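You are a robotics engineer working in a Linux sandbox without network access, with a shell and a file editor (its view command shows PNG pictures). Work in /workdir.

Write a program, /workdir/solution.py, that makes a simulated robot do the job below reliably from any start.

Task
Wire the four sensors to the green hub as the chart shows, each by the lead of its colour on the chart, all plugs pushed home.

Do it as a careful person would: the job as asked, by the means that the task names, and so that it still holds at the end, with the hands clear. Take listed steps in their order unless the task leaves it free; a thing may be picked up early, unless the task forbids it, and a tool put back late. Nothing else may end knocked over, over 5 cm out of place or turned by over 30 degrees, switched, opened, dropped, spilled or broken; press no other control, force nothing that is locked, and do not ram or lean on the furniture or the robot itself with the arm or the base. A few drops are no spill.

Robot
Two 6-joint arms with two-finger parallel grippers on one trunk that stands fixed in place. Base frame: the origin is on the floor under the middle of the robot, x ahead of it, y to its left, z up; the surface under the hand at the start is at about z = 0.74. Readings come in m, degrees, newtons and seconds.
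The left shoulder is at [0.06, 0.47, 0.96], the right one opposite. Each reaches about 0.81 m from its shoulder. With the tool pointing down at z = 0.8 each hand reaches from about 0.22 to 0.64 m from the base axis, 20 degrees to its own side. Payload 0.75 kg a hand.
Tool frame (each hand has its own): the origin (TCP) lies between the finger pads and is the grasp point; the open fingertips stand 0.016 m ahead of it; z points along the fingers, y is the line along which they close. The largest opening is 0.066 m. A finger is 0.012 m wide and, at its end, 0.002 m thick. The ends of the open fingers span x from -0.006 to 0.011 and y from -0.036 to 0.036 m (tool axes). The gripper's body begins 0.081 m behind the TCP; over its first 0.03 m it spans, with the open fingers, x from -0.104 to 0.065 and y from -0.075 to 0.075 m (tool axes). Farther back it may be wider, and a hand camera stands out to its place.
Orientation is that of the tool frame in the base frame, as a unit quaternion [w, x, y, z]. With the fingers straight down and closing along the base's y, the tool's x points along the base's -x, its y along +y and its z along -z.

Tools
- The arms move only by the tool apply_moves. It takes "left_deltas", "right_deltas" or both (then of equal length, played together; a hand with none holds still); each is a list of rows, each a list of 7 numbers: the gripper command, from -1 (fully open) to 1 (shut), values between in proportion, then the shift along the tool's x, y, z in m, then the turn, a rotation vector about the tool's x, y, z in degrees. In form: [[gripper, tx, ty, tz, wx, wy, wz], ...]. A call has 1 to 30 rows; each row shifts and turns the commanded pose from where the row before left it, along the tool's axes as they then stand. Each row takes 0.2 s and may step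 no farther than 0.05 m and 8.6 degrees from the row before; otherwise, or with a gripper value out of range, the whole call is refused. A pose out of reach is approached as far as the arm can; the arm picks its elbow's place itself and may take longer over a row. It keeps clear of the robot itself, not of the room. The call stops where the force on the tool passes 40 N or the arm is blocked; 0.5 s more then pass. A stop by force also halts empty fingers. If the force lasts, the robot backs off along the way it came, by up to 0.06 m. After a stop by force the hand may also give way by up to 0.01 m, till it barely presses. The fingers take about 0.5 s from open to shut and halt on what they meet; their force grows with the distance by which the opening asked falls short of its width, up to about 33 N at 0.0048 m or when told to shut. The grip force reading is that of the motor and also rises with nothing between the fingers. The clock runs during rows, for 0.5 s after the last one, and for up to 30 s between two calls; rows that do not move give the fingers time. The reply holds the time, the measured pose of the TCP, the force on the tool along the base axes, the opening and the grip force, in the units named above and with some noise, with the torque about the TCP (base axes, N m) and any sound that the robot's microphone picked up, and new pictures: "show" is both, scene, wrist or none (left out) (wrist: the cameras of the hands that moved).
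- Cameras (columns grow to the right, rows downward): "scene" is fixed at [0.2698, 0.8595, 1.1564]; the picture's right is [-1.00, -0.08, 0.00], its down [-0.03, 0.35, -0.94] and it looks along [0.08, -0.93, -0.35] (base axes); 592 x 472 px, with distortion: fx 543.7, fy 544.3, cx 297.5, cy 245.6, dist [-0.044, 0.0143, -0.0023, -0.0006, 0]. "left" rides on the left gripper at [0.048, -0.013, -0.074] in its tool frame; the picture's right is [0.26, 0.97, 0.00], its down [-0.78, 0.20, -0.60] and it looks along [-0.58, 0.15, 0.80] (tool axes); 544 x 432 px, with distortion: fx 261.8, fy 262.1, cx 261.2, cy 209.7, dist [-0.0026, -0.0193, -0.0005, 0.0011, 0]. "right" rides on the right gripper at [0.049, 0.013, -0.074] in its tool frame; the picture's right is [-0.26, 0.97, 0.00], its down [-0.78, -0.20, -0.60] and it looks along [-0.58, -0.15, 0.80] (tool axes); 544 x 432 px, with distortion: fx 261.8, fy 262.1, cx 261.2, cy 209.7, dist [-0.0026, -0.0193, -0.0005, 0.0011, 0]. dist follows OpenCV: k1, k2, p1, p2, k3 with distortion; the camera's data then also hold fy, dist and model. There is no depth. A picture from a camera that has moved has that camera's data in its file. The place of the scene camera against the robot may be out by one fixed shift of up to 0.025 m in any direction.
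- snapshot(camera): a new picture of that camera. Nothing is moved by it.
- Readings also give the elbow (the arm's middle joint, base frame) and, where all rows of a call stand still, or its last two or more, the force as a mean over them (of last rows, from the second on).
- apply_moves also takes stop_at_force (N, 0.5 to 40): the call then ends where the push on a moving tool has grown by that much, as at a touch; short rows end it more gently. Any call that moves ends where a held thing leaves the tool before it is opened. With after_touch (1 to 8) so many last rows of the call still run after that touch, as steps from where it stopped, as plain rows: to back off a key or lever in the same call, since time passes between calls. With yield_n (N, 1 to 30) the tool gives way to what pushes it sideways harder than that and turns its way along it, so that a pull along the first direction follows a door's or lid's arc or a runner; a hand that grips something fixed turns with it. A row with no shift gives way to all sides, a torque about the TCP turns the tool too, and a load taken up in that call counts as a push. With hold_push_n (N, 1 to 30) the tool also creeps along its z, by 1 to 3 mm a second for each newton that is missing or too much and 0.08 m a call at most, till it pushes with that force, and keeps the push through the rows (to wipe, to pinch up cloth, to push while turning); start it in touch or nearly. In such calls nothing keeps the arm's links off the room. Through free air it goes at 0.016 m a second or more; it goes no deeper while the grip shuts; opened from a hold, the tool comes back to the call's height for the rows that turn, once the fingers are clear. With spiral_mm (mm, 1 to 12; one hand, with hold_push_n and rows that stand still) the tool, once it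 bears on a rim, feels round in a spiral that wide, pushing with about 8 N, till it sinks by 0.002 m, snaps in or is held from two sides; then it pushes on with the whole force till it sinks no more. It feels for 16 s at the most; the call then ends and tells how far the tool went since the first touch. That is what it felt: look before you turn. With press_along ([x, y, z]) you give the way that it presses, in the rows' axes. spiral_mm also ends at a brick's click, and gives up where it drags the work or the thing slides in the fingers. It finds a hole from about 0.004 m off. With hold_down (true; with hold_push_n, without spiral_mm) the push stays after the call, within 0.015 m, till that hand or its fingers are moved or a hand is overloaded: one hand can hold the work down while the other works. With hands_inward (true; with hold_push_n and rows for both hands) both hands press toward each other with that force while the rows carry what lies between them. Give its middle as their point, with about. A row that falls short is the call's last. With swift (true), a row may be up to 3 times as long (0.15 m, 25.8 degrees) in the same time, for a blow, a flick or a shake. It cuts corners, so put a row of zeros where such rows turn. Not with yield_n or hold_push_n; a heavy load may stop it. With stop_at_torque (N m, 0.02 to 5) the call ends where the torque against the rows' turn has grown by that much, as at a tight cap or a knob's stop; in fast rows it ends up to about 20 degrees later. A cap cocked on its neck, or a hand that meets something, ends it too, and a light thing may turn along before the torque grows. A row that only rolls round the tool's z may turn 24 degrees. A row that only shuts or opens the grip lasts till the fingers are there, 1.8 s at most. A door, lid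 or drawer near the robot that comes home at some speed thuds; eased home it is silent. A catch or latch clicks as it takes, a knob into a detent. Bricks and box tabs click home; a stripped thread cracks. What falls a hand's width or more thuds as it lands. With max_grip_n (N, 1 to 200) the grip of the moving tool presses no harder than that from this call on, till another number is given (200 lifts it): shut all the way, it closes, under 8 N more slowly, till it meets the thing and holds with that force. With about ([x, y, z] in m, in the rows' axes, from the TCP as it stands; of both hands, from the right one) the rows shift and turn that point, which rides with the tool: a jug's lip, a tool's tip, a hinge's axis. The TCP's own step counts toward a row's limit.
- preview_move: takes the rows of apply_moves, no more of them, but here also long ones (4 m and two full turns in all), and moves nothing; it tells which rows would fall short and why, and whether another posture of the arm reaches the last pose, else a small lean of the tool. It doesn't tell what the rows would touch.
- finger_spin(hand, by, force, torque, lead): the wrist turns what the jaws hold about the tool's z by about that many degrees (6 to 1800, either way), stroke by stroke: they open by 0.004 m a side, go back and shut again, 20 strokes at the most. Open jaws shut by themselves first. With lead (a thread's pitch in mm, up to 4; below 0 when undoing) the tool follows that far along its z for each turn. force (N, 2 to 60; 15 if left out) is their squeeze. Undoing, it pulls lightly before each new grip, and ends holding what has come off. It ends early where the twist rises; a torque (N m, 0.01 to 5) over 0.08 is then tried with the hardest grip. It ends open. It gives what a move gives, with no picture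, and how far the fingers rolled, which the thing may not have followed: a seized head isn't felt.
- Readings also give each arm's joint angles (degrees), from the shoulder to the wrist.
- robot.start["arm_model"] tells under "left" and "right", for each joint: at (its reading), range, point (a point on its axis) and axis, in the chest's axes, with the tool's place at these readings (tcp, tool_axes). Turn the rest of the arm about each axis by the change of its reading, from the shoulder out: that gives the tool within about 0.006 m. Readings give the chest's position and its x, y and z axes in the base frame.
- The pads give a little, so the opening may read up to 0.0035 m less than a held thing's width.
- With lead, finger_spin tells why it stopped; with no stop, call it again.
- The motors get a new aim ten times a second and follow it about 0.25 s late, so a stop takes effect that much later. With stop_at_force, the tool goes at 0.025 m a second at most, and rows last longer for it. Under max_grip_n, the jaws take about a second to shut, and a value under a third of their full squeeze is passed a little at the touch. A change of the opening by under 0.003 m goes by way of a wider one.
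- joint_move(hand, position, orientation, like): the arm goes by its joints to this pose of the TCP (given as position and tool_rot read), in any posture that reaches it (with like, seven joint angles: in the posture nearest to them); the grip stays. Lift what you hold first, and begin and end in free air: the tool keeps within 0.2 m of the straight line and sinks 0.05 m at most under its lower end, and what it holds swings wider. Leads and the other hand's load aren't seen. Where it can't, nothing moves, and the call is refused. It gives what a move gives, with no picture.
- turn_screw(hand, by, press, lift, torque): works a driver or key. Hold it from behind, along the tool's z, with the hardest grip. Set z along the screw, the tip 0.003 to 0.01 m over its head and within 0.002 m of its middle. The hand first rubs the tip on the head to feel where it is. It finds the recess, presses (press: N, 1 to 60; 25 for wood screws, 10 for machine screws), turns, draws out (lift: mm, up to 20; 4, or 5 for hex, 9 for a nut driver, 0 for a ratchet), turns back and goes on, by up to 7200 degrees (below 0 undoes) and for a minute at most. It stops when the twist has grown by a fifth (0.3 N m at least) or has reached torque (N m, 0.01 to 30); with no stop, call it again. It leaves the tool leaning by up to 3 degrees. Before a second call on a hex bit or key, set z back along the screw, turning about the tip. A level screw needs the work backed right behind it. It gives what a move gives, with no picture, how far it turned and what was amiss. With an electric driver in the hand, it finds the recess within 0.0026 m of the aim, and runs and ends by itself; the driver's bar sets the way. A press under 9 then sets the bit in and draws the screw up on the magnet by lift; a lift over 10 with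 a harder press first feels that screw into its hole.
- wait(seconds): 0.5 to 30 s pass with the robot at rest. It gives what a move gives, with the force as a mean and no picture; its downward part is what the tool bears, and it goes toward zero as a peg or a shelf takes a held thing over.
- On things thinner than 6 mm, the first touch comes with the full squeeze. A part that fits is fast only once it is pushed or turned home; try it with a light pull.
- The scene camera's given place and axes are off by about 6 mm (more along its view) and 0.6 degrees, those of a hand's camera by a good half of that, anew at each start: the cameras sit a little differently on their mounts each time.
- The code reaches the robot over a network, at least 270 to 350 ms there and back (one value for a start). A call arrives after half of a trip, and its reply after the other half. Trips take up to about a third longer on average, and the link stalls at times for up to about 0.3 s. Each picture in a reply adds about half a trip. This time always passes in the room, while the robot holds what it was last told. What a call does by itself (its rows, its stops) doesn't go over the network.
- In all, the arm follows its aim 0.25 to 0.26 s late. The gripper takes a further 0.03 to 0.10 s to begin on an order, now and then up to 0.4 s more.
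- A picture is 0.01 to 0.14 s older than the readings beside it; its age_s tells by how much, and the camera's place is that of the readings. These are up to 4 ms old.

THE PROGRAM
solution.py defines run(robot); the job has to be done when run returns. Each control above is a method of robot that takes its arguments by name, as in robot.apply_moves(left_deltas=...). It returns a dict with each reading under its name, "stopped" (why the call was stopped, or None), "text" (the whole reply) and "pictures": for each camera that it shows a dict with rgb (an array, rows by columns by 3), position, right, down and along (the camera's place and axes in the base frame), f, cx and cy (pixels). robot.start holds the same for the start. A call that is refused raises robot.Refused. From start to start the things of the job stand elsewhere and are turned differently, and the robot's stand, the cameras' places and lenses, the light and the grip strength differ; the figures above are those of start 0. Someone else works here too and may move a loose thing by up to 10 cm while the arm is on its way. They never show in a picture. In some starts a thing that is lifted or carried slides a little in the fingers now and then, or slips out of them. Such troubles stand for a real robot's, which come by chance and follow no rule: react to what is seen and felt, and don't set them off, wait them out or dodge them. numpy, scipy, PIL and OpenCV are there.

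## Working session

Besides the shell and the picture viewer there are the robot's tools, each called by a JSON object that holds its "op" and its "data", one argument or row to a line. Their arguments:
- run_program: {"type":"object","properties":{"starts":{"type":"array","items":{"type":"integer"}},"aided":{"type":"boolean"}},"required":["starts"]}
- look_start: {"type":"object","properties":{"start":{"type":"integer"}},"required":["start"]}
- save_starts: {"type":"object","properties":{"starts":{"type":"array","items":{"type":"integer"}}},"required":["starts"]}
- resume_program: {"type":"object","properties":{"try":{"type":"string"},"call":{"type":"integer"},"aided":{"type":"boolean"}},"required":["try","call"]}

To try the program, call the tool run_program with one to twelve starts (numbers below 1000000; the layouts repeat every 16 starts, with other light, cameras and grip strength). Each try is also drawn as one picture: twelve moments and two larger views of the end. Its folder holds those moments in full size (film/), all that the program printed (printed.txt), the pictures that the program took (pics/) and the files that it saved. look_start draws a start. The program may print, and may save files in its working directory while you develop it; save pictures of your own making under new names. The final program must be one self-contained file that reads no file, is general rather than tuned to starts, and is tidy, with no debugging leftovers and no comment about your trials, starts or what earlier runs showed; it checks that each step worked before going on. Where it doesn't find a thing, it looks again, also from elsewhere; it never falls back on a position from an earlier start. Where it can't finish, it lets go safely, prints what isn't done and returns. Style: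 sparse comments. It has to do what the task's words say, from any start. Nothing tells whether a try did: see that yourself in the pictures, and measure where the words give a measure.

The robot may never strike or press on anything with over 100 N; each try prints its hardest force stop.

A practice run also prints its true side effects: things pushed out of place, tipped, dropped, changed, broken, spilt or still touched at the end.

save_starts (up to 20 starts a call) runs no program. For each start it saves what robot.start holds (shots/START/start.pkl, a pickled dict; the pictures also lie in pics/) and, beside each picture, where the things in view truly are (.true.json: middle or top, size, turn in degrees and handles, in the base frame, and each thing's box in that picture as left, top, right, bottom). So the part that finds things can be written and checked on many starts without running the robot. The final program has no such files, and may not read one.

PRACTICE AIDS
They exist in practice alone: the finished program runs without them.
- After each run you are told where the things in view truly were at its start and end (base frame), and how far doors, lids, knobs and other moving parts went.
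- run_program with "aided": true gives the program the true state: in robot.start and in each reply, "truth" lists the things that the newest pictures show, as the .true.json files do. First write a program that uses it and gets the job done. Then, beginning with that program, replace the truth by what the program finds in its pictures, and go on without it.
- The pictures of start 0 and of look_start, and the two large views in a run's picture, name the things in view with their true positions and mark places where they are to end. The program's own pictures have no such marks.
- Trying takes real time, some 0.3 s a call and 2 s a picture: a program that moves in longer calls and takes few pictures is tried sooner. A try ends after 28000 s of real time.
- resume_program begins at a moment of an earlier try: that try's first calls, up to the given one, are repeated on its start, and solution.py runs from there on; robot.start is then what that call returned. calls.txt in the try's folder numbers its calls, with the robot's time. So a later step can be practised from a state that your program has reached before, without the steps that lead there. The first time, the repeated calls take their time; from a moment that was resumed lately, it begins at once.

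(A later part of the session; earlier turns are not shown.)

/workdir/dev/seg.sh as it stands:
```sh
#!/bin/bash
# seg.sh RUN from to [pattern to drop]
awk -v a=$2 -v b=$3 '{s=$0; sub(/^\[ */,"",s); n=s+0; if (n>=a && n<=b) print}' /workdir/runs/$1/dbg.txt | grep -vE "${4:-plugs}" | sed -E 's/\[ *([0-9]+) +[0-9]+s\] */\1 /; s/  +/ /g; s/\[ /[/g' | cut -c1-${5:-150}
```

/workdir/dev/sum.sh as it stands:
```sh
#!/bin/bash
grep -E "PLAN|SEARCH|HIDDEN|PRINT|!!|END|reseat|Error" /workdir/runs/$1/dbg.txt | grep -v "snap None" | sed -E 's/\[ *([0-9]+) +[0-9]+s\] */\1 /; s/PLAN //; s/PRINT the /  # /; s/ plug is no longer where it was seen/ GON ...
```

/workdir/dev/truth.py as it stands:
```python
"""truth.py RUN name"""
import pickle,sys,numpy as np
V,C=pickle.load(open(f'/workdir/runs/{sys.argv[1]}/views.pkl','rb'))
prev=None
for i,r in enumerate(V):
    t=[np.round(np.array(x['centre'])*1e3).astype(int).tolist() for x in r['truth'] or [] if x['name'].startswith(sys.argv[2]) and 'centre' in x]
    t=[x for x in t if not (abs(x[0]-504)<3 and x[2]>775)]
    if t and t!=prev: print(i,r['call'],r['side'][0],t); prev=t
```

```bash
cd /workdir && dev/sum.sh 020_start48 80 | grep -v "SEARCH .* 0"
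```

```text
15 connect r black -177,-166 h62 f0 y-255 p18 r0 a0 o28
47 connect l pink -177,132 h-75 f0 y255 p18 r0 a0 o28
82 SEARCH pink 1
90 HIDDEN pink [-264.   250.2    7.5] h91 el0
94 tug l pink -264,250 h91 f0H y21 
111 SEARCH pink 1
119 HIDDEN pink [-272.9  201.1    7.5] h-166 el0
123 tug l pink -273,201 h-166 f0H y21 
140 SEARCH pink 1
148 HIDDEN pink [-272.   208.3    7.5] h-169 el0
152 tug l pink -272,208 h-169 f0H y21 
159   # fingers did not close on the pink cable alone
162 tug l pink -272,208 h-169 f0H y21 
179 SEARCH pink 1
187 HIDDEN pink [-271.   211.     7.5] h-177 el0
191 tug l pink -271,211 h-177 f0H y21 
208 tug l pink -266,226 h136 f0 y21 
223 relay r teal -108,-101 h128 f0 y155 p10 r0 a0 o28
239 connect l teal -113,-138 h-6 f0 y-63 p26 r0 a0 o28
269 relay r teal -77,-88 h48 f0 y155 p26 r0 a0 o28
284 tug l yellow -66,104 h-54 f0 y63 
299 connect l yellow -148,111 h-47 f0 y63 p18 r10 a8 o20
327 connect l teal -131,-48 h4 f0 y155 p18 r0 a8 o28
355 tug l yellow -74,-7 h-56 f0 y-155 
370 relay l yellow -175,-28 h-109 f0 y-155 p2 r0 a0 o28
383 connect r yellow -190,-45 h-68 f0 y-155 p10 r-10 a0 o28
426 connect l black -156,-92 h62 f0 y-21 p18 r10 a8 o28
455 connect l pink -223,120 h154 f0 y21 p18 r0 a0 o28
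456   # pink GONE
457 SEARCH pink 1
468 HIDDEN pink [-259.9  204.8    7.5] h-139 el0
472 tug l pink -260,205 h-139 f0H y21 
484 connect l pink -201,261 h116 f0 y21 p10 r0 a0 o28
511 !! pop, pop None
513   # pink plug is not in its socket
517   # pink plug is not in its socket
520 reseat
533 !! None stopped in row 1 (left hand): the force on the tool passed its limit
547 SEARCH pink 1
551 SEARCH pink 2
558 HIDDEN pink [-29.5 -15.9   7.5] h-88 el0
561 tug l pink -30,-16 h-88 f0H y21 
565   # pink cable is not where it was seen
566 tug l pink -32,-15 h-90 f0 y21 
577 !! pop None
581   # teal plug is not in its socket
585 !! None stopped in row 7 (left hand): the force on the tool passed its limit
585   # left hand was stopped: stopped in row 7 (left hand): the force on the to
596 SEARCH pink 1
605 connect l teal -157,200 h72 f0 y155 p10 r0 a0 o28
633 tug l pink -24,182 h124 f0 y255 
641   # fingers do not hold the pink cable alone
644 tug l pink -24,182 h124 f0 y255 
657 relay l pink -97,99 h156 f0 y255 p2 r0 a-4 o28
672 relay l pink -41,-4 h-67 f0 y255 p26 r-18 a0 o28
673   # pink plug cannot be gripped where it lies now
674 relay l pink -39,-4 h-56 f1 y255 p26 r-18 a-4 o28
675   # pink plug cannot be gripped where it lies now
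676 connect l pink -134,-74 h-14 f0 y255 p26 r0 a-4 o28
685 !! None stopped in row 12 (left hand): the force on the tool passed its limi
685   # left hand was stopped: stopped in row 12 (left hand): the force on the t
687 !! None stopped in row 5 (left hand): the held thing left the tool; the comm
687   # left hand was stopped: stopped in row 5 (left hand): the held thing left
690 connect l pink -42,-22 h6 f0 y255 p18 r0 a-4 o24
691   # pink GONE
692 connect l pink -137,-5 h-124 f0 y255 p18 r0 a8 o28
720 SEARCH pink 1
723 tug l pink -45,13 h-40 f0 y21 
732   # fingers did not close on the pink cable alone
735 connect l pink -52,24 h-14 f0 y21 p18 r0 a0 o24
764 reseat
781 reseat
792 !! None stopped in row 1 (left hand): the force on the tool passed its limit
799 reseat
818 PRINT All eight plugs are home.
818 END
```

```bash
cd /workdir && python dev/truth.py 020_start47 "black plug" | tail -22 | tr '\n' ';'; echo; python dev/truth.py 020_start48 "pink plug" | sed -n 5,50p | tr '\n' ';'; echo; grep -E "tugpose" runs/020_start48/dbg.txt | head -12 | cut -c1-110; dev/seg.sh 020_start48 484 513 "plugs|press" 130 | cut -c1-125
```

```text
15 29 r [[325, -79, 748], [478, -265, 782]];16 33 r [[329, -73, 748], [489, -265, 783]];17 42 r [[336, -63, 748]];30 73 r [[336, -62, 748]];31 75 r [[339, -59, 748]];32 78 r [[340, -57, 748]];69 188 r [[315, -75, 748]];70 190 r [[319, -80, 748]];71 193 r [[316, -81, 748]];72 197 r [[314, -84, 748]];73 206 r [[315, -86, 748]];78 220 r [[292, -91, 748]];81 230 l [[291, -88, 748]];82 231 l [[278, -44, 748]];83 233 l [[279, -44, 748]];106 301 l [[273, -46, 748]];107 303 l [[272, -47, 748]];314 774 r [[271, -48, 797]];315 775 r [[448, -37, 775]];316 777 r [[469, -30, 782]];317 780 r [[478, -31, 783]];318 784 r [[488, -31, 782]];
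28 64 l [[296, 198, 748], [479, 344, 782]];29 68 l [[280, 163, 748], [489, 345, 782]];30 77 l [[248, 120, 748]];44 102 l [[251, 124, 748]];45 106 l [[220, 205, 714]];46 107 l [[221, 304, 528]];47 108 l [[245, 283, 527]];48 109 l [[242, 278, 527]];49 110 l [[241, 278, 527]];59 131 l [[243, 285, 542]];60 135 l [[222, 237, 717]];61 136 l [[239, 363, 536]];62 137 l [[227, 309, 526]];63 138 l [[240, 248, 530]];64 139 l [[240, 283, 525]];73 156 l [[231, 296, 525]];74 162 l [[237, 275, 525]];77 170 l [[239, 276, 540]];78 174 l [[221, 246, 709]];79 175 l [[226, 366, 534]];80 176 l [[218, 338, 528]];81 177 l [[234, 293, 523]];82 178 l [[240, 309, 523]];83 179 l [[242, 283, 523]];84 183 r [[242, 291, 523]];92 199 l [[245, 294, 538]];93 203 l [[250, 321, 747]];101 216 l [[254, 322, 755]];102 220 l [[293, 213, 748]];124 291 l [[289, 216, 748]];125 295 l [[281, 215, 748]];126 299 l [[236, 228, 537]];127 300 l [[239, 247, 534]];128 303 l [[235, 251, 534]];129 307 l [[235, 253, 536]];130 308 l [[236, 254, 536]];185 480 l [[233, 260, 550]];186 484 l [[318, 357, 748]];187 485 l [[313, 374, 748]];188 488 l [[309, 374, 748]];189 492 l [[312, 372, 801]];190 493 l [[450, 124, 769]];191 495 l [[471, 109, 781]];192 498 l [[479, 111, 783]];193 502 l [[490, 111, 782]];194 511 l [[493, 54, 753], [464, 256, 754]];
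[ 94  352s]    tugpose [-261.6  258.4   16.2] [45. -8. -0.] pull [ 166. -161.   28.]
[ 95  357s]    tugpose [-261.6  260.4   16.2] [45. -8. -0.] pull [ 166. -163.   28.]
[123  466s]    tugpose [-262.4  203.9   16.6] [11.3  2.  -0. ] pull [ 166. -115.   28.]
[124  470s]    tugpose [-260.2  208.7   16.2] [21.8 -8.  -0. ] pull [ 166. -117.   28.]
[152  578s]    tugpose [-260.7  216.8   16.2] [31. -8. -0.] pull [ 166. -124.   28.]
[153  583s]    tugpose [-260.7  216.8   16.2] [31. -8. -0.] pull [ 166. -124.   28.]
[162  614s]    tugpose [-260.2  204.7   16.2] [21.8 -8.  -0. ] pull [ 166. -114.   28.]
[163  619s]    tugpose [-260.2  204.7   16.2] [21.8 -8.  -0. ] pull [ 166. -114.   28.]
[191  745s]    tugpose [-262.3  212.    16.6] [ 0.  2. -0.] pull [ 166. -122.   28.]
[192  752s]    tugpose [-262.4  215.9   16.6] [11.3  2.  -0. ] pull [ 166. -125.   28.]
[208  821s]    tugpose [-238.   193.2   17.6] [-48.6  10.    0. ] pull [  47. -121.    0.]
[209  826s]    tugpose [-242.6  202.4   16.6] [-51.6   2.   -0. ] pull [  57. -117.    0.]
484 go [-88.4 92.9 90. ] [31.2 -7.4 -0.8] err [2. 2.4 -1.7] [-0.2 -0.4 -0.1] F [-1.3 0. -8. ] w 49.8
484 view 186 left edges 147 corr [-0.5 -0.5 0.4]
484 PLAN connect l pink -201,261 h116 f0 y21 p10 r0 a0 o28
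484 pick
485 go [-201.9 262.8 83.2] [115.6 10. 0. ] err [-1.3 1. 4.2] [0.4 0.7 -0.2] F [9.8 -5.5 -5.5] w 39.9
485 view 187 left edges False corr [-0.4 -0.5 -0.1]
486 grasp 0.002 w 1.9
487 go [-207.4 276.3 39.2] [102.9 10. 0. ] err [-0.6 -0.9 -2.6] [-0.1 -0.5 0.5] F [0.8 -2.4 5.6] w 1.9
488 grasp 0.028 w 28.2
488 view 188 left edges False corr [-0.3 -0.6 -0.2]
489 go [-210.6 278.1 29.2] [114.5 10. 0. ] err [-0.4 -0.6 -0.2] [-0.5 0.2 -0.5] F [-1.3 -0.5 2.7] w 28.2
490 go [-211.4 279.9 18.2] [114.5 10. 0. ] err [1.6 0.1 1.7] [-0.1 0.2 -0.4] F [-0.4 -1.8 11.3] w 27.6
491 grasp 0 w 13.7
492 go [-211.4 279.9 68.2] [114.5 10. 0. ] err [3.7 -2.8 5.7] [0. 1. -0.] F [-0.7 0.9 -10.8] w 13.7
492 view 189 left edges False corr [-0.3 -0.5 -0.2]
492 held [2.9 -0.3 11.9] pitch 11.1 tip [-222. 306.7 17.5] h114.5 el-2.2
493 go [-77.7 21.3 55. ] [0.1 11.1 0. ] err [-0.3 11. -12.1] [-2. 0.8 -0.5] F [-5. 8.2 4.4] w 13.7
493 view 190 left edges 39 corr [0.1 0.1 0.1]
493 held [2.9 -0.2 12.7] pitch 11.0 tip [-44.1 34. -13.7] h0.8 el-0.8
494 go [-66.9 21.2 55.7] [0.2 11. 0. ] err [2.4 -0.2 0.5] [0.1 -0.1 -0.3] F [-12.5 16.2 0.8] w 13.7
495 go [-57.9 21.2 55.7] [0.2 11. 0. ] err [0.8 -1.3 -1.1] [0.2 -0.2 0.2] F [-13.9 17. 1.9] w 13.7
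495 view 191 left edges 61 corr [-0.1 -0. 0.3]
495 held [2.8 -0.1 12.9] pitch 10.4 tip [-22.9 19.6 -0.8] h0.1 el0.6
495 push
498 view 192 left edges 55 corr [0.1 0.1 0.1]
498 held [2.8 -0.1 13. ] pitch 10.3 tip [-14.6 21. -0. ] h-0.0 el-0.0
502 view 193 left edges 46 corr [0.2 0.3 -0. ]
502 held [2.7 -0.1 13.1] pitch 10.6 tip [-3.6 21.3 -1. ] h0.0 el-0.4
507 !! snap None
509 grasp 0.024 w 23.5
510 go [-25.1 24.3 84.8] [0.9 10.1 -0.3] err [-1.7 4.2 -9.3] [-1. 1.3 -0. ] F [16.8 -9.5 -9.8] w 23.1
511 !! pop, pop None
511 go [-35. 21. 90.] [-60. 15. -0.] err [-3.3 -5.9 5. ] [-0.1 -0.6 0.9] F [-13.6 9.2 2.2] w 59.5
511 view 194 left edges 209 corr [-0.5 0.1 0.1]
511 INSPECT 0.021 None
512 go [-35. 21. 90.] [0. 8. 18.] err [1.4 -0.4 -0.6] [0.3 -0.1 -0.1] F [-9.2 6.2 1.2] w 59.5
512 view 195 left edges 183 corr [-0.1 -0. 0.2]
512 INSPECT 0.021 None
513 go [-35. 21. 90.] [-35. 12. 8.] err [0.3 0.5 0.3] [0.1 0.1 0.2] F [-14.6 10.2 0.8] w 59.5
513 view 196 left edges 179 corr [-0.4 -0.2 0.2]
513 INSPECT 0.021 None
513 PRINT the pink plug is not in its socket
513 recover
```

```bash
cd /workdir && wc -l src/*.py && cat src/00_head.py src/10_view.py src/20_rail.py src/22_fingers.py
```

```text
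   59 src/00_head.py
   86 src/10_view.py
  146 src/20_rail.py
   50 src/22_fingers.py
  158 src/25_plug.py
  106 src/27_chart.py
   96 src/30_arm.py
  192 src/35_hand.py
   67 src/38_grip.py
  158 src/39_bench.py
  206 src/40_plan.py
  400 src/45_job.py
 1724 total
from collections import Counter
from contextlib import contextmanager
from dataclasses import dataclass
from itertools import permutations, product

import cv2
import numpy as np
from scipy.ndimage import map_coordinates
from scipy.optimize import least_squares
from scipy.spatial.transform import Rotation as Rot

EX, EY, EZ = np.eye(3)
TABLE_Z = 0.74


def unit(v):
    return v / (np.linalg.norm(v, axis=-1, keepdims=True) + 1e-12)


def turn(axis, degrees):
    return Rot.from_rotvec(np.asarray(axis) * np.radians(degrees)).as_matrix()


def rotvec(R):
    return Rot.from_matrix(R).as_rotvec()


def frame(R=np.eye(3), p=(0, 0, 0)):
    T = np.eye(4)
    T[:3, :3], T[:3, 3] = R, p
    return T


def inv(T):
    return frame(T[:3, :3].T, -T[:3, :3].T @ T[:3, 3])


def apply(T, P):
    return np.asarray(P) @ T[:3, :3].T + T[:3, 3]


def step(x):
    """The frame of a shift x[:3] and a rotation vector x[3:]."""
    return frame(Rot.from_rotvec(x[3:]).as_matrix(), x[:3])


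def gap(A, B):
    """Shift and rotation vector from frame A to frame B, in A's axes."""
    D = inv(A) @ B
    return np.r_[D[:3, 3], rotvec(D[:3, :3])]


def heading(v):
    return np.degrees(np.arctan2(v[1], v[0]))


def wrap(degrees):
    return (degrees + 180) % 360 - 180


# ---------------------------------------------------------------- pictures

HUES = {'orange': (12, 15), 'yellow': (46, 13), 'green': (142, 22),
        'teal': (183, 15), 'blue': (221, 16), 'pink': (322, 24)}


class View:
    """A picture and its camera. T takes camera axes (right, down, along) to the base frame."""

    def __init__(self, pic):
        rgb = np.asarray(pic['rgb'], np.float32)
        self.h, self.w = rgb.shape[:2]
        axes = np.column_stack([pic['right'], pic['down'], pic['along']])
        self.T = frame(Rot.from_matrix(axes).as_matrix(), pic['position'])
        self.K = np.array([[pic['f'], 0, pic['cx']], [0, pic.get('fy', pic['f']), pic['cy']], [0, 0, 1.0]])
        self.dist = np.array(pic.get('dist', np.zeros(5)), float)
        flat = rgb[::3, ::3].reshape(-1, 3)
        hi, lo = flat.max(1), flat.min(1)
        grey = flat[(hi > 70) & (hi < 245) & (hi - lo < 0.22 * hi)]
        if len(grey) > 200:
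            rgb = rgb / np.median(grey / grey.mean(1, keepdims=True), axis=0).astype(np.float32)
        self.light = np.median(grey[:, 1]) if len(grey) > 200 else 130.0
        self.rgb = cv2.GaussianBlur(rgb, (0, 0), 0.7)
        self.lo, self.hi = self.rgb.min(2), self.rgb.max(2)
        hsv = cv2.cvtColor(self.rgb, cv2.COLOR_RGB2HSV)
        self.hue, self.sat = hsv[..., 0], hsv[..., 1]
        self.masks = {}

    def mask(self, colour):
        """How well each pixel fits a colour, from 0 to 1."""
        if colour not in self.masks:
            if colour == 'black':
                m = ramp(self.hi / np.clip(self.light, 100, 150), 0.66, 0.46) * ramp(self.hi - self.lo, 26, 16)
            elif colour == 'dark':
                ground = cv2.morphologyEx(cv2.GaussianBlur(self.hi, (0, 0), 2), cv2.MORPH_CLOSE, np.ones((91, 91)))
                ground = np.minimum(ground, np.clip(self.light, 100, 150))
                m = ramp((ground - self.hi) / np.maximum(ground - 28, 25), 0.45, 0.8) * ramp(self.hi - self.lo, 26, 16)
            elif colour == 'grey':
                m = ramp(self.hi, 50, 70) * ramp(self.sat, 0.3, 0.2)
            else:
                hue, width = HUES[colour]
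                m = (ramp(np.abs(wrap(self.hue - hue)), width + 5, width - 3)
                     * ramp(self.sat, 0.2, 0.36) * ramp(self.hi - self.lo, 12, 24))
            self.masks[colour] = m.astype(np.float32)
        return self.masks[colour]

    def lead(self, colour):
        """Like mask, but black counts only where it is darker than the ground round it."""
        return self.mask('dark' if colour == 'black' else colour)

    def project(self, P, T=None):
        T = self.T if T is None else T
        C = (np.asarray(P) - T[:3, 3]) @ T[:3, :3]
        z = np.maximum(C[..., 2], 1e-4)
        x, y = np.clip(C[..., 0] / z, -3, 3), np.clip(C[..., 1] / z, -3, 3)
        k1, k2, p1, p2, k3 = self.dist
        r2 = np.minimum(x * x + y * y, 2.2)
        g = 1 + r2 * (k1 + r2 * (k2 + r2 * k3))
        u = x * g + 2 * p1 * x * y + p2 * (r2 + 2 * x * x)
        v = y * g + p1 * (r2 + 2 * y * y) + 2 * p2 * x * y
        return np.stack([self.K[0, 0] * u + self.K[0, 2], self.K[1, 1] * v + self.K[1, 2]], -1)

    def rays(self, uv):
        n = cv2.undistortPoints(np.asarray(uv, float).reshape(-1, 1, 2), self.K, self.dist)[:, 0]
        return np.c_[n, np.ones(len(n))] @ self.T[:3, :3].T

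    def on_level(self, uv, z):
        d = self.rays(uv)
        return self.T[:3, 3] + d * ((z - self.T[2, 3]) / np.minimum(d[:, 2], -1e-3))[:, None]

    def inside(self, uv, margin=2):
        return ((uv >= margin) & (uv <= [self.w - 1 - margin, self.h - 1 - margin])).all(-1)


def ramp(x, zero, one):
    return np.clip((x - zero) / (one - zero), 0, 1)


def sample(image, uv, order=1):
    return map_coordinates(image, [uv[..., 1], uv[..., 0]], order=order, mode='constant')


def cover(image, uv):
    """Blanks the convex patch round these pixels."""
    cv2.fillConvexPoly(image, cv2.convexHull(np.round(np.clip(uv, -2000, 2000)).astype(np.int32)), 0)

# ---------------------------------------------------------------- the rail
# The bench frame lies on the table under the middle of the hub's face: x into the sockets, z up.

SOCKET_Z, TABLE_EDGE = 0.0427, -0.272
PORTS = {1: 0.063, 2: 0.021, 3: -0.021, 4: -0.063}
SENSORS = {'black': 0.255, 'blue': 0.155, 'orange': -0.155, 'grey': -0.255}
HUB_TOP, SENSOR_TOP = 0.0362, 0.0342
BOX_COLOURS = ['green'] + list(SENSORS)
HOLE = -1
# Least and most x, y, z of the hub, the rail's plate, the sensors and their knobs.
RAIL_BOXES = ([(0, 0.055, -0.092, 0.092, 0, 0.079), (-0.012, 0.07, -0.31, 0.31, -0.05, 0.005)]
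              + [(0, 0.055, y - 0.028, y + 0.028, 0, 0.077) for y in SENSORS.values()]
              + [(0.015, 0.045, y - 0.015, y + 0.015, 0, 0.094) for y in SENSORS.values()])


def rail_edges():
    """Points on the edges of labels and socket rings: place, way to the bright side, face normal, box."""
    rows = []

    def label(centre, a, b, half_a, half_b, face, box):
        for u, v, hu, hv in ((a, b, half_a, half_b), (b, a, half_b, half_a)):
            for s in (-1, 1):
                for t in np.linspace(-0.8, 0.8, 10 if hv > 0.02 else 5):
                    rows.append(np.r_[centre + s * hu * u + t * hv * v, -s * u, face, box])

    def ring(y, box):
        for x, radius, s, kind in ((-0.001, 0.0108, -1, box), (-0.001, 0.0081, 1, box), (0, 0.0043, 1, HOLE)):
            for a in np.linspace(0, 2 * np.pi, 16, endpoint=False):
                d = np.cos(a) * EY + np.sin(a) * EZ
                rows.append(np.r_[[x, y, 0] + radius * d, s * d, -EX, kind])

    for y in PORTS.values():
        label(np.array([0, y, 0.0229]), EY, EZ, 0.0092, 0.0082, -EX, 0)
        label(np.array([0.0132, y, HUB_TOP]), EY, EX, 0.0092, 0.0096, EZ, 0)
        ring(y, 0)
    for box, y in enumerate(SENSORS.values(), 1):
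        label(np.array([0, y, 0.0219]), EY, EZ, 0.0252, 0.0072, -EX, box)
        label(np.array([0.0133, y, SENSOR_TOP]), EY, EX, 0.0252, 0.0076, EZ, box)
        ring(y, box)
    rows = np.array(rows)
    return rows[:, :3] + SOCKET_Z * EZ, rows[:, 3:6], rows[:, 6:9], rows[:, 9].astype(int)


EDGE_P, EDGE_N, EDGE_FACE, EDGE_BOX = rail_edges()


def rail_guess(views):
    """Coarse rail frame from the colours of the boxes, searched over the whole bench."""
    boxes = {'green': (0, 0.088), 'blue': (SENSORS['blue'], 0.026), 'orange': (SENSORS['orange'], 0.026)}
    probes = []
    for colour, (y, half) in boxes.items():
        ys = y + np.linspace(-0.85, 0.85, 9 if half > 0.05 else 3) * half
        P = [(x, v, z) for v in ys for x, z in ((0, -0.018), (0, 0.01), (0.002, 0.035), (0.028, 0.036), (0.046, 0.036))]
        P += [(x, y + s * (half + 0.022), z) for s in (-1, 1) for x, z in ((0.01, 0.036), (0.04, 0.036))]
        P += [(x, v, z) for v in ys for x, z in ((-0.012, -0.034), (0.068, 0.036))]
        weight = np.r_[np.ones(5 * len(ys)), np.full(4, -1.0), np.full(2 * len(ys), -1.0)]
        probes.append((colour, np.array(P), weight / np.sqrt(len(ys))))
    maps = [{c: cv2.GaussianBlur(v.mask(c), (0, 0), 2.5) for c in boxes} for v in views]

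    def best(xs, ys, yaws):
        grid = np.stack(np.meshgrid(xs, ys, [TABLE_Z + SOCKET_Z]), -1).reshape(-1, 1, 3)
        found = []
        for yaw in yaws:
            score = sum(sample(m[c], v.project(grid + P @ turn(EZ, yaw).T), 0) @ w
                        for v, m in zip(views, maps) for c, P, w in probes)
            found.append((score.max(), *grid[score.argmax(), 0, :2], yaw))
        return max(found)

    _, x, y, yaw = best(np.arange(0.38, 0.70, 0.012), np.arange(-0.28, 0.28, 0.012), np.arange(-28, 29, 4))
    near = np.linspace(-1, 1, 9)
    _, x, y, yaw = best(x + 0.012 * near, y + 0.012 * near, yaw + 4 * near)
    return frame(turn(EZ, yaw), [x, y, TABLE_Z])


def fit_rail(view, T0, reach=14, wide=False):
    """The camera's pose in the rail frame from the label and ring edges, starting at T0.

    Returns the pose, its information matrix (camera axes) and the edge points that fit; or None.
    """
    C = apply(inv(T0), EDGE_P)
    uv = view.project(EDGE_P, T0)
    facing = -(unit(EDGE_P - T0[:3, 3]) * EDGE_FACE).sum(1)
    seen = (C[:, 2] > 0.03) & view.inside(uv, -reach) & (facing > 0.25) & (facing > 1.5 * C[:, 2])
    seen &= ((EDGE_BOX != HOLE) | (C[:, 2] < 0.22 * facing)) & (wide | (sample(view.clear, uv, 0) > 0))
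    if seen.sum() < 20:
        return None
    P, N, F, box, uv = EDGE_P[seen], EDGE_N[seen], EDGE_FACE[seen], EDGE_BOX[seen], uv[seen]
    n = unit(view.project(P + 1e-4 * np.cross(N, F), T0) - uv) @ [[0, 1], [-1, 0]]
    n *= np.sign(((view.project(P + 1e-4 * N, T0) - uv) * n).sum(1))[:, None]
    level = np.log(view.lo + 25)

    def strength(at, order=1, base=1.0):
        """Contrast across the edge at pixels (point, trial, 2), where its dark side has the box's colour."""
        m = base * n[:, None]
        rise = sample(level, at + m, order) - sample(level, at - m, order)
        for b, colour in enumerate(BOX_COLOURS):
            k = box == b
            rise[k] *= 0.15 + 0.85 * sample(view.mask(colour), at[k] - m[k] - n[k, None], 0)
            rise[k] *= 2.0 if colour == 'grey' else 1
        return rise * view.inside(at, 3)

    shifts = np.stack(np.meshgrid(*[np.arange(-reach, reach + 1, 2.0)] * 2), -1).reshape(-1, 2)
    nearness = 1 - 0.15 * (shifts ** 2).sum(1) / reach ** 2
    middle, trials = uv[view.inside(uv, -reach)].mean(0), []
    for zoom in (0.92, 0.96, 1, 1.04, 1.08) if wide else (0.975, 1, 1.025):
        for roll in (-5, -2.5, 0, 2.5, 5) if wide else (-1.5, 0, 1.5):
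            at = middle + zoom * (uv - middle) @ turn(EZ, roll)[:2, :2]
            score = np.clip(strength(at[:, None] + shifts, 0, 1.5) - 0.08, 0, 0.4).sum(0) * nearness
            trials.append((score.max(), at + shifts[score.argmax()]))

    def refine(at):
        prior = np.r_[[0.012] * 3, [0.05] * 3]
        x = np.zeros(6)
        for span in (4, 3, 3, 2, 1.5, 1.5):
            ts = np.arange(-span, span + 0.01, 0.5)
            g = strength(at[:, None] + n[:, None] * ts[:, None])
            k = np.argmax(np.minimum(g, 0.5) * (1 - 0.4 * (ts / span) ** 2), axis=1)
            e = at + n * ts[k, None]
            fine = np.arange(-1.5, 1.51, 0.25)
            line = e[:, None] + n[:, None] * fine[:, None]
            rise = sample(view.lo, line + 0.8 * n[:, None]) - sample(view.lo, line - 0.8 * n[:, None])
            w = np.maximum(rise - 0.75 * rise.max(1, keepdims=True), 0) + 1e-9
            e = e + n * (w @ fine / w.sum(1))[:, None]
            ok = (g[np.arange(len(k)), k] > 0.12) & (rise[:, 1:-1].max(1) > rise[:, [0, -1]].max(1))
            if ok.sum() < 15:
                return 0, None
            x, info = robust_fit(lambda x: ((view.project(P[ok], T0 @ step(x)) - e[ok]) * n[ok]).sum(1),
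                                 x, prior, span / 4)
            at = view.project(P, T0 @ step(x))
        ok &= np.abs(((at - e) * n).sum(1)) < 0.7
        return ok.sum(), (T0 @ step(x), info, np.flatnonzero(seen)[ok])

    trials.sort(key=lambda t: -t[0])
    return max((refine(at) for _, at in trials[:3 if wide else 2]), key=lambda r: r[0])[1]


def robust_fit(misfit, x, prior, scale, rounds=3):
    """Gauss-Newton on pixel misfits with Cauchy weights and a zero-mean prior. Gives x and its information."""
    for _ in range(rounds):
        r = misfit(x)
        J = np.stack([(misfit(x + d) - r) / 1e-3 for d in np.diag(1e-3 * prior)], 1)
        JW = J.T / (1 + (r / scale) ** 2) / (2 * scale) ** 2
        x = x - prior * np.linalg.solve(JW @ J + np.eye(len(x)), JW @ r + x / prior)
    return x, JW @ J / np.outer(prior, prior)



# ---------------------------------------------------------------- the fingers
# Tool frame points of a finger: x, distance outward from its pad, z.

FINGER_TIP = np.array([(0.0133, 0.0093, -0.005), (0.0093, -0.0002, 0.016), (-0.0009, -0.0003, 0.016),
                       (-0.0163, 0.0036, -0.03)])
FINGER_PARTS = (np.vstack([FINGER_TIP, [(0.018, 0.003, -0.024), (0.018, 0.018, -0.024)]]),
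                np.array([(x, y, z) for x, z in ((-0.017, -0.03), (0.018, -0.028), (0.021, -0.045), (-0.022, -0.068),
                                                 (0.012, -0.068)) for y in (0.004, 0.042)]))


def finger_points(P, side, width):
    return np.asarray(P) * [1, side, 1] + [0, side * width / 2, 0]


def fit_mount(view, mount, width):
    """The camera's true place on the gripper, from the outline of the open fingertips; or None."""
    P, along = [], []
    for side in (-1, 1):
        corners = finger_points(FINGER_TIP, side, width)
        for a, b, count in zip(corners, corners[1:], (12, 6, 16)):
            P += [a + (b - a) * t for t in np.linspace(0.15, 0.85, count)]
            along += [side * unit(b - a)] * count
    P = np.array(P)
    n = unit(view.project(P + 1e-4 * np.array(along), mount) - view.project(P, mount)) @ [[0, 1], [-1, 0]]
    level = np.log(view.hi + 10)
    shifts = np.stack(np.meshgrid(*[np.arange(-0.009, 0.0091, 0.001)] * 3), -1).reshape(-1, 1, 3)
    uv = view.project(P - shifts @ mount[:3, :3].T, mount)
    score = np.clip(sample(level, uv + 2.5 * n, 0) - sample(level, uv - 2.5 * n, 0), 0, 0.7).sum(1)
    x = np.r_[shifts[score.argmax(), 0], 0, 0, 0]
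    for span in (4, 3, 2):
        at, ts = view.project(P, mount @ step(x)), np.arange(-span, span + 0.01, 0.25)
        line = at[:, None] + n[:, None] * ts[:, None]
        rise = sample(view.hi, line + n[:, None]) - sample(view.hi, line - n[:, None])
        w = np.maximum(rise - 0.7 * rise.max(1, keepdims=True), 0) + 1e-9
        e, ok = at + n * (w @ ts / w.sum(1))[:, None], rise.max(1) > 15
        x, _ = robust_fit(lambda x: ((view.project(P, mount @ step(x)) - e) * n).sum(1) * ok,
                          x, np.r_[[0.003] * 3, [0.005] * 3], span / 4)
    ok &= np.abs(((view.project(P, mount @ step(x)) - e) * n).sum(1)) < 1
    return mount @ step(x) if ok.mean() > 0.6 else None


def finger_free(view, mount, width):
    """1 where the fingers don't cover the picture."""
    clear = np.ones((view.h, view.w), np.float32)
    for side in (-1, 1):
        for part in FINGER_PARTS:
            cover(clear, view.project(finger_points(part, side, width), mount))
    return clear
```

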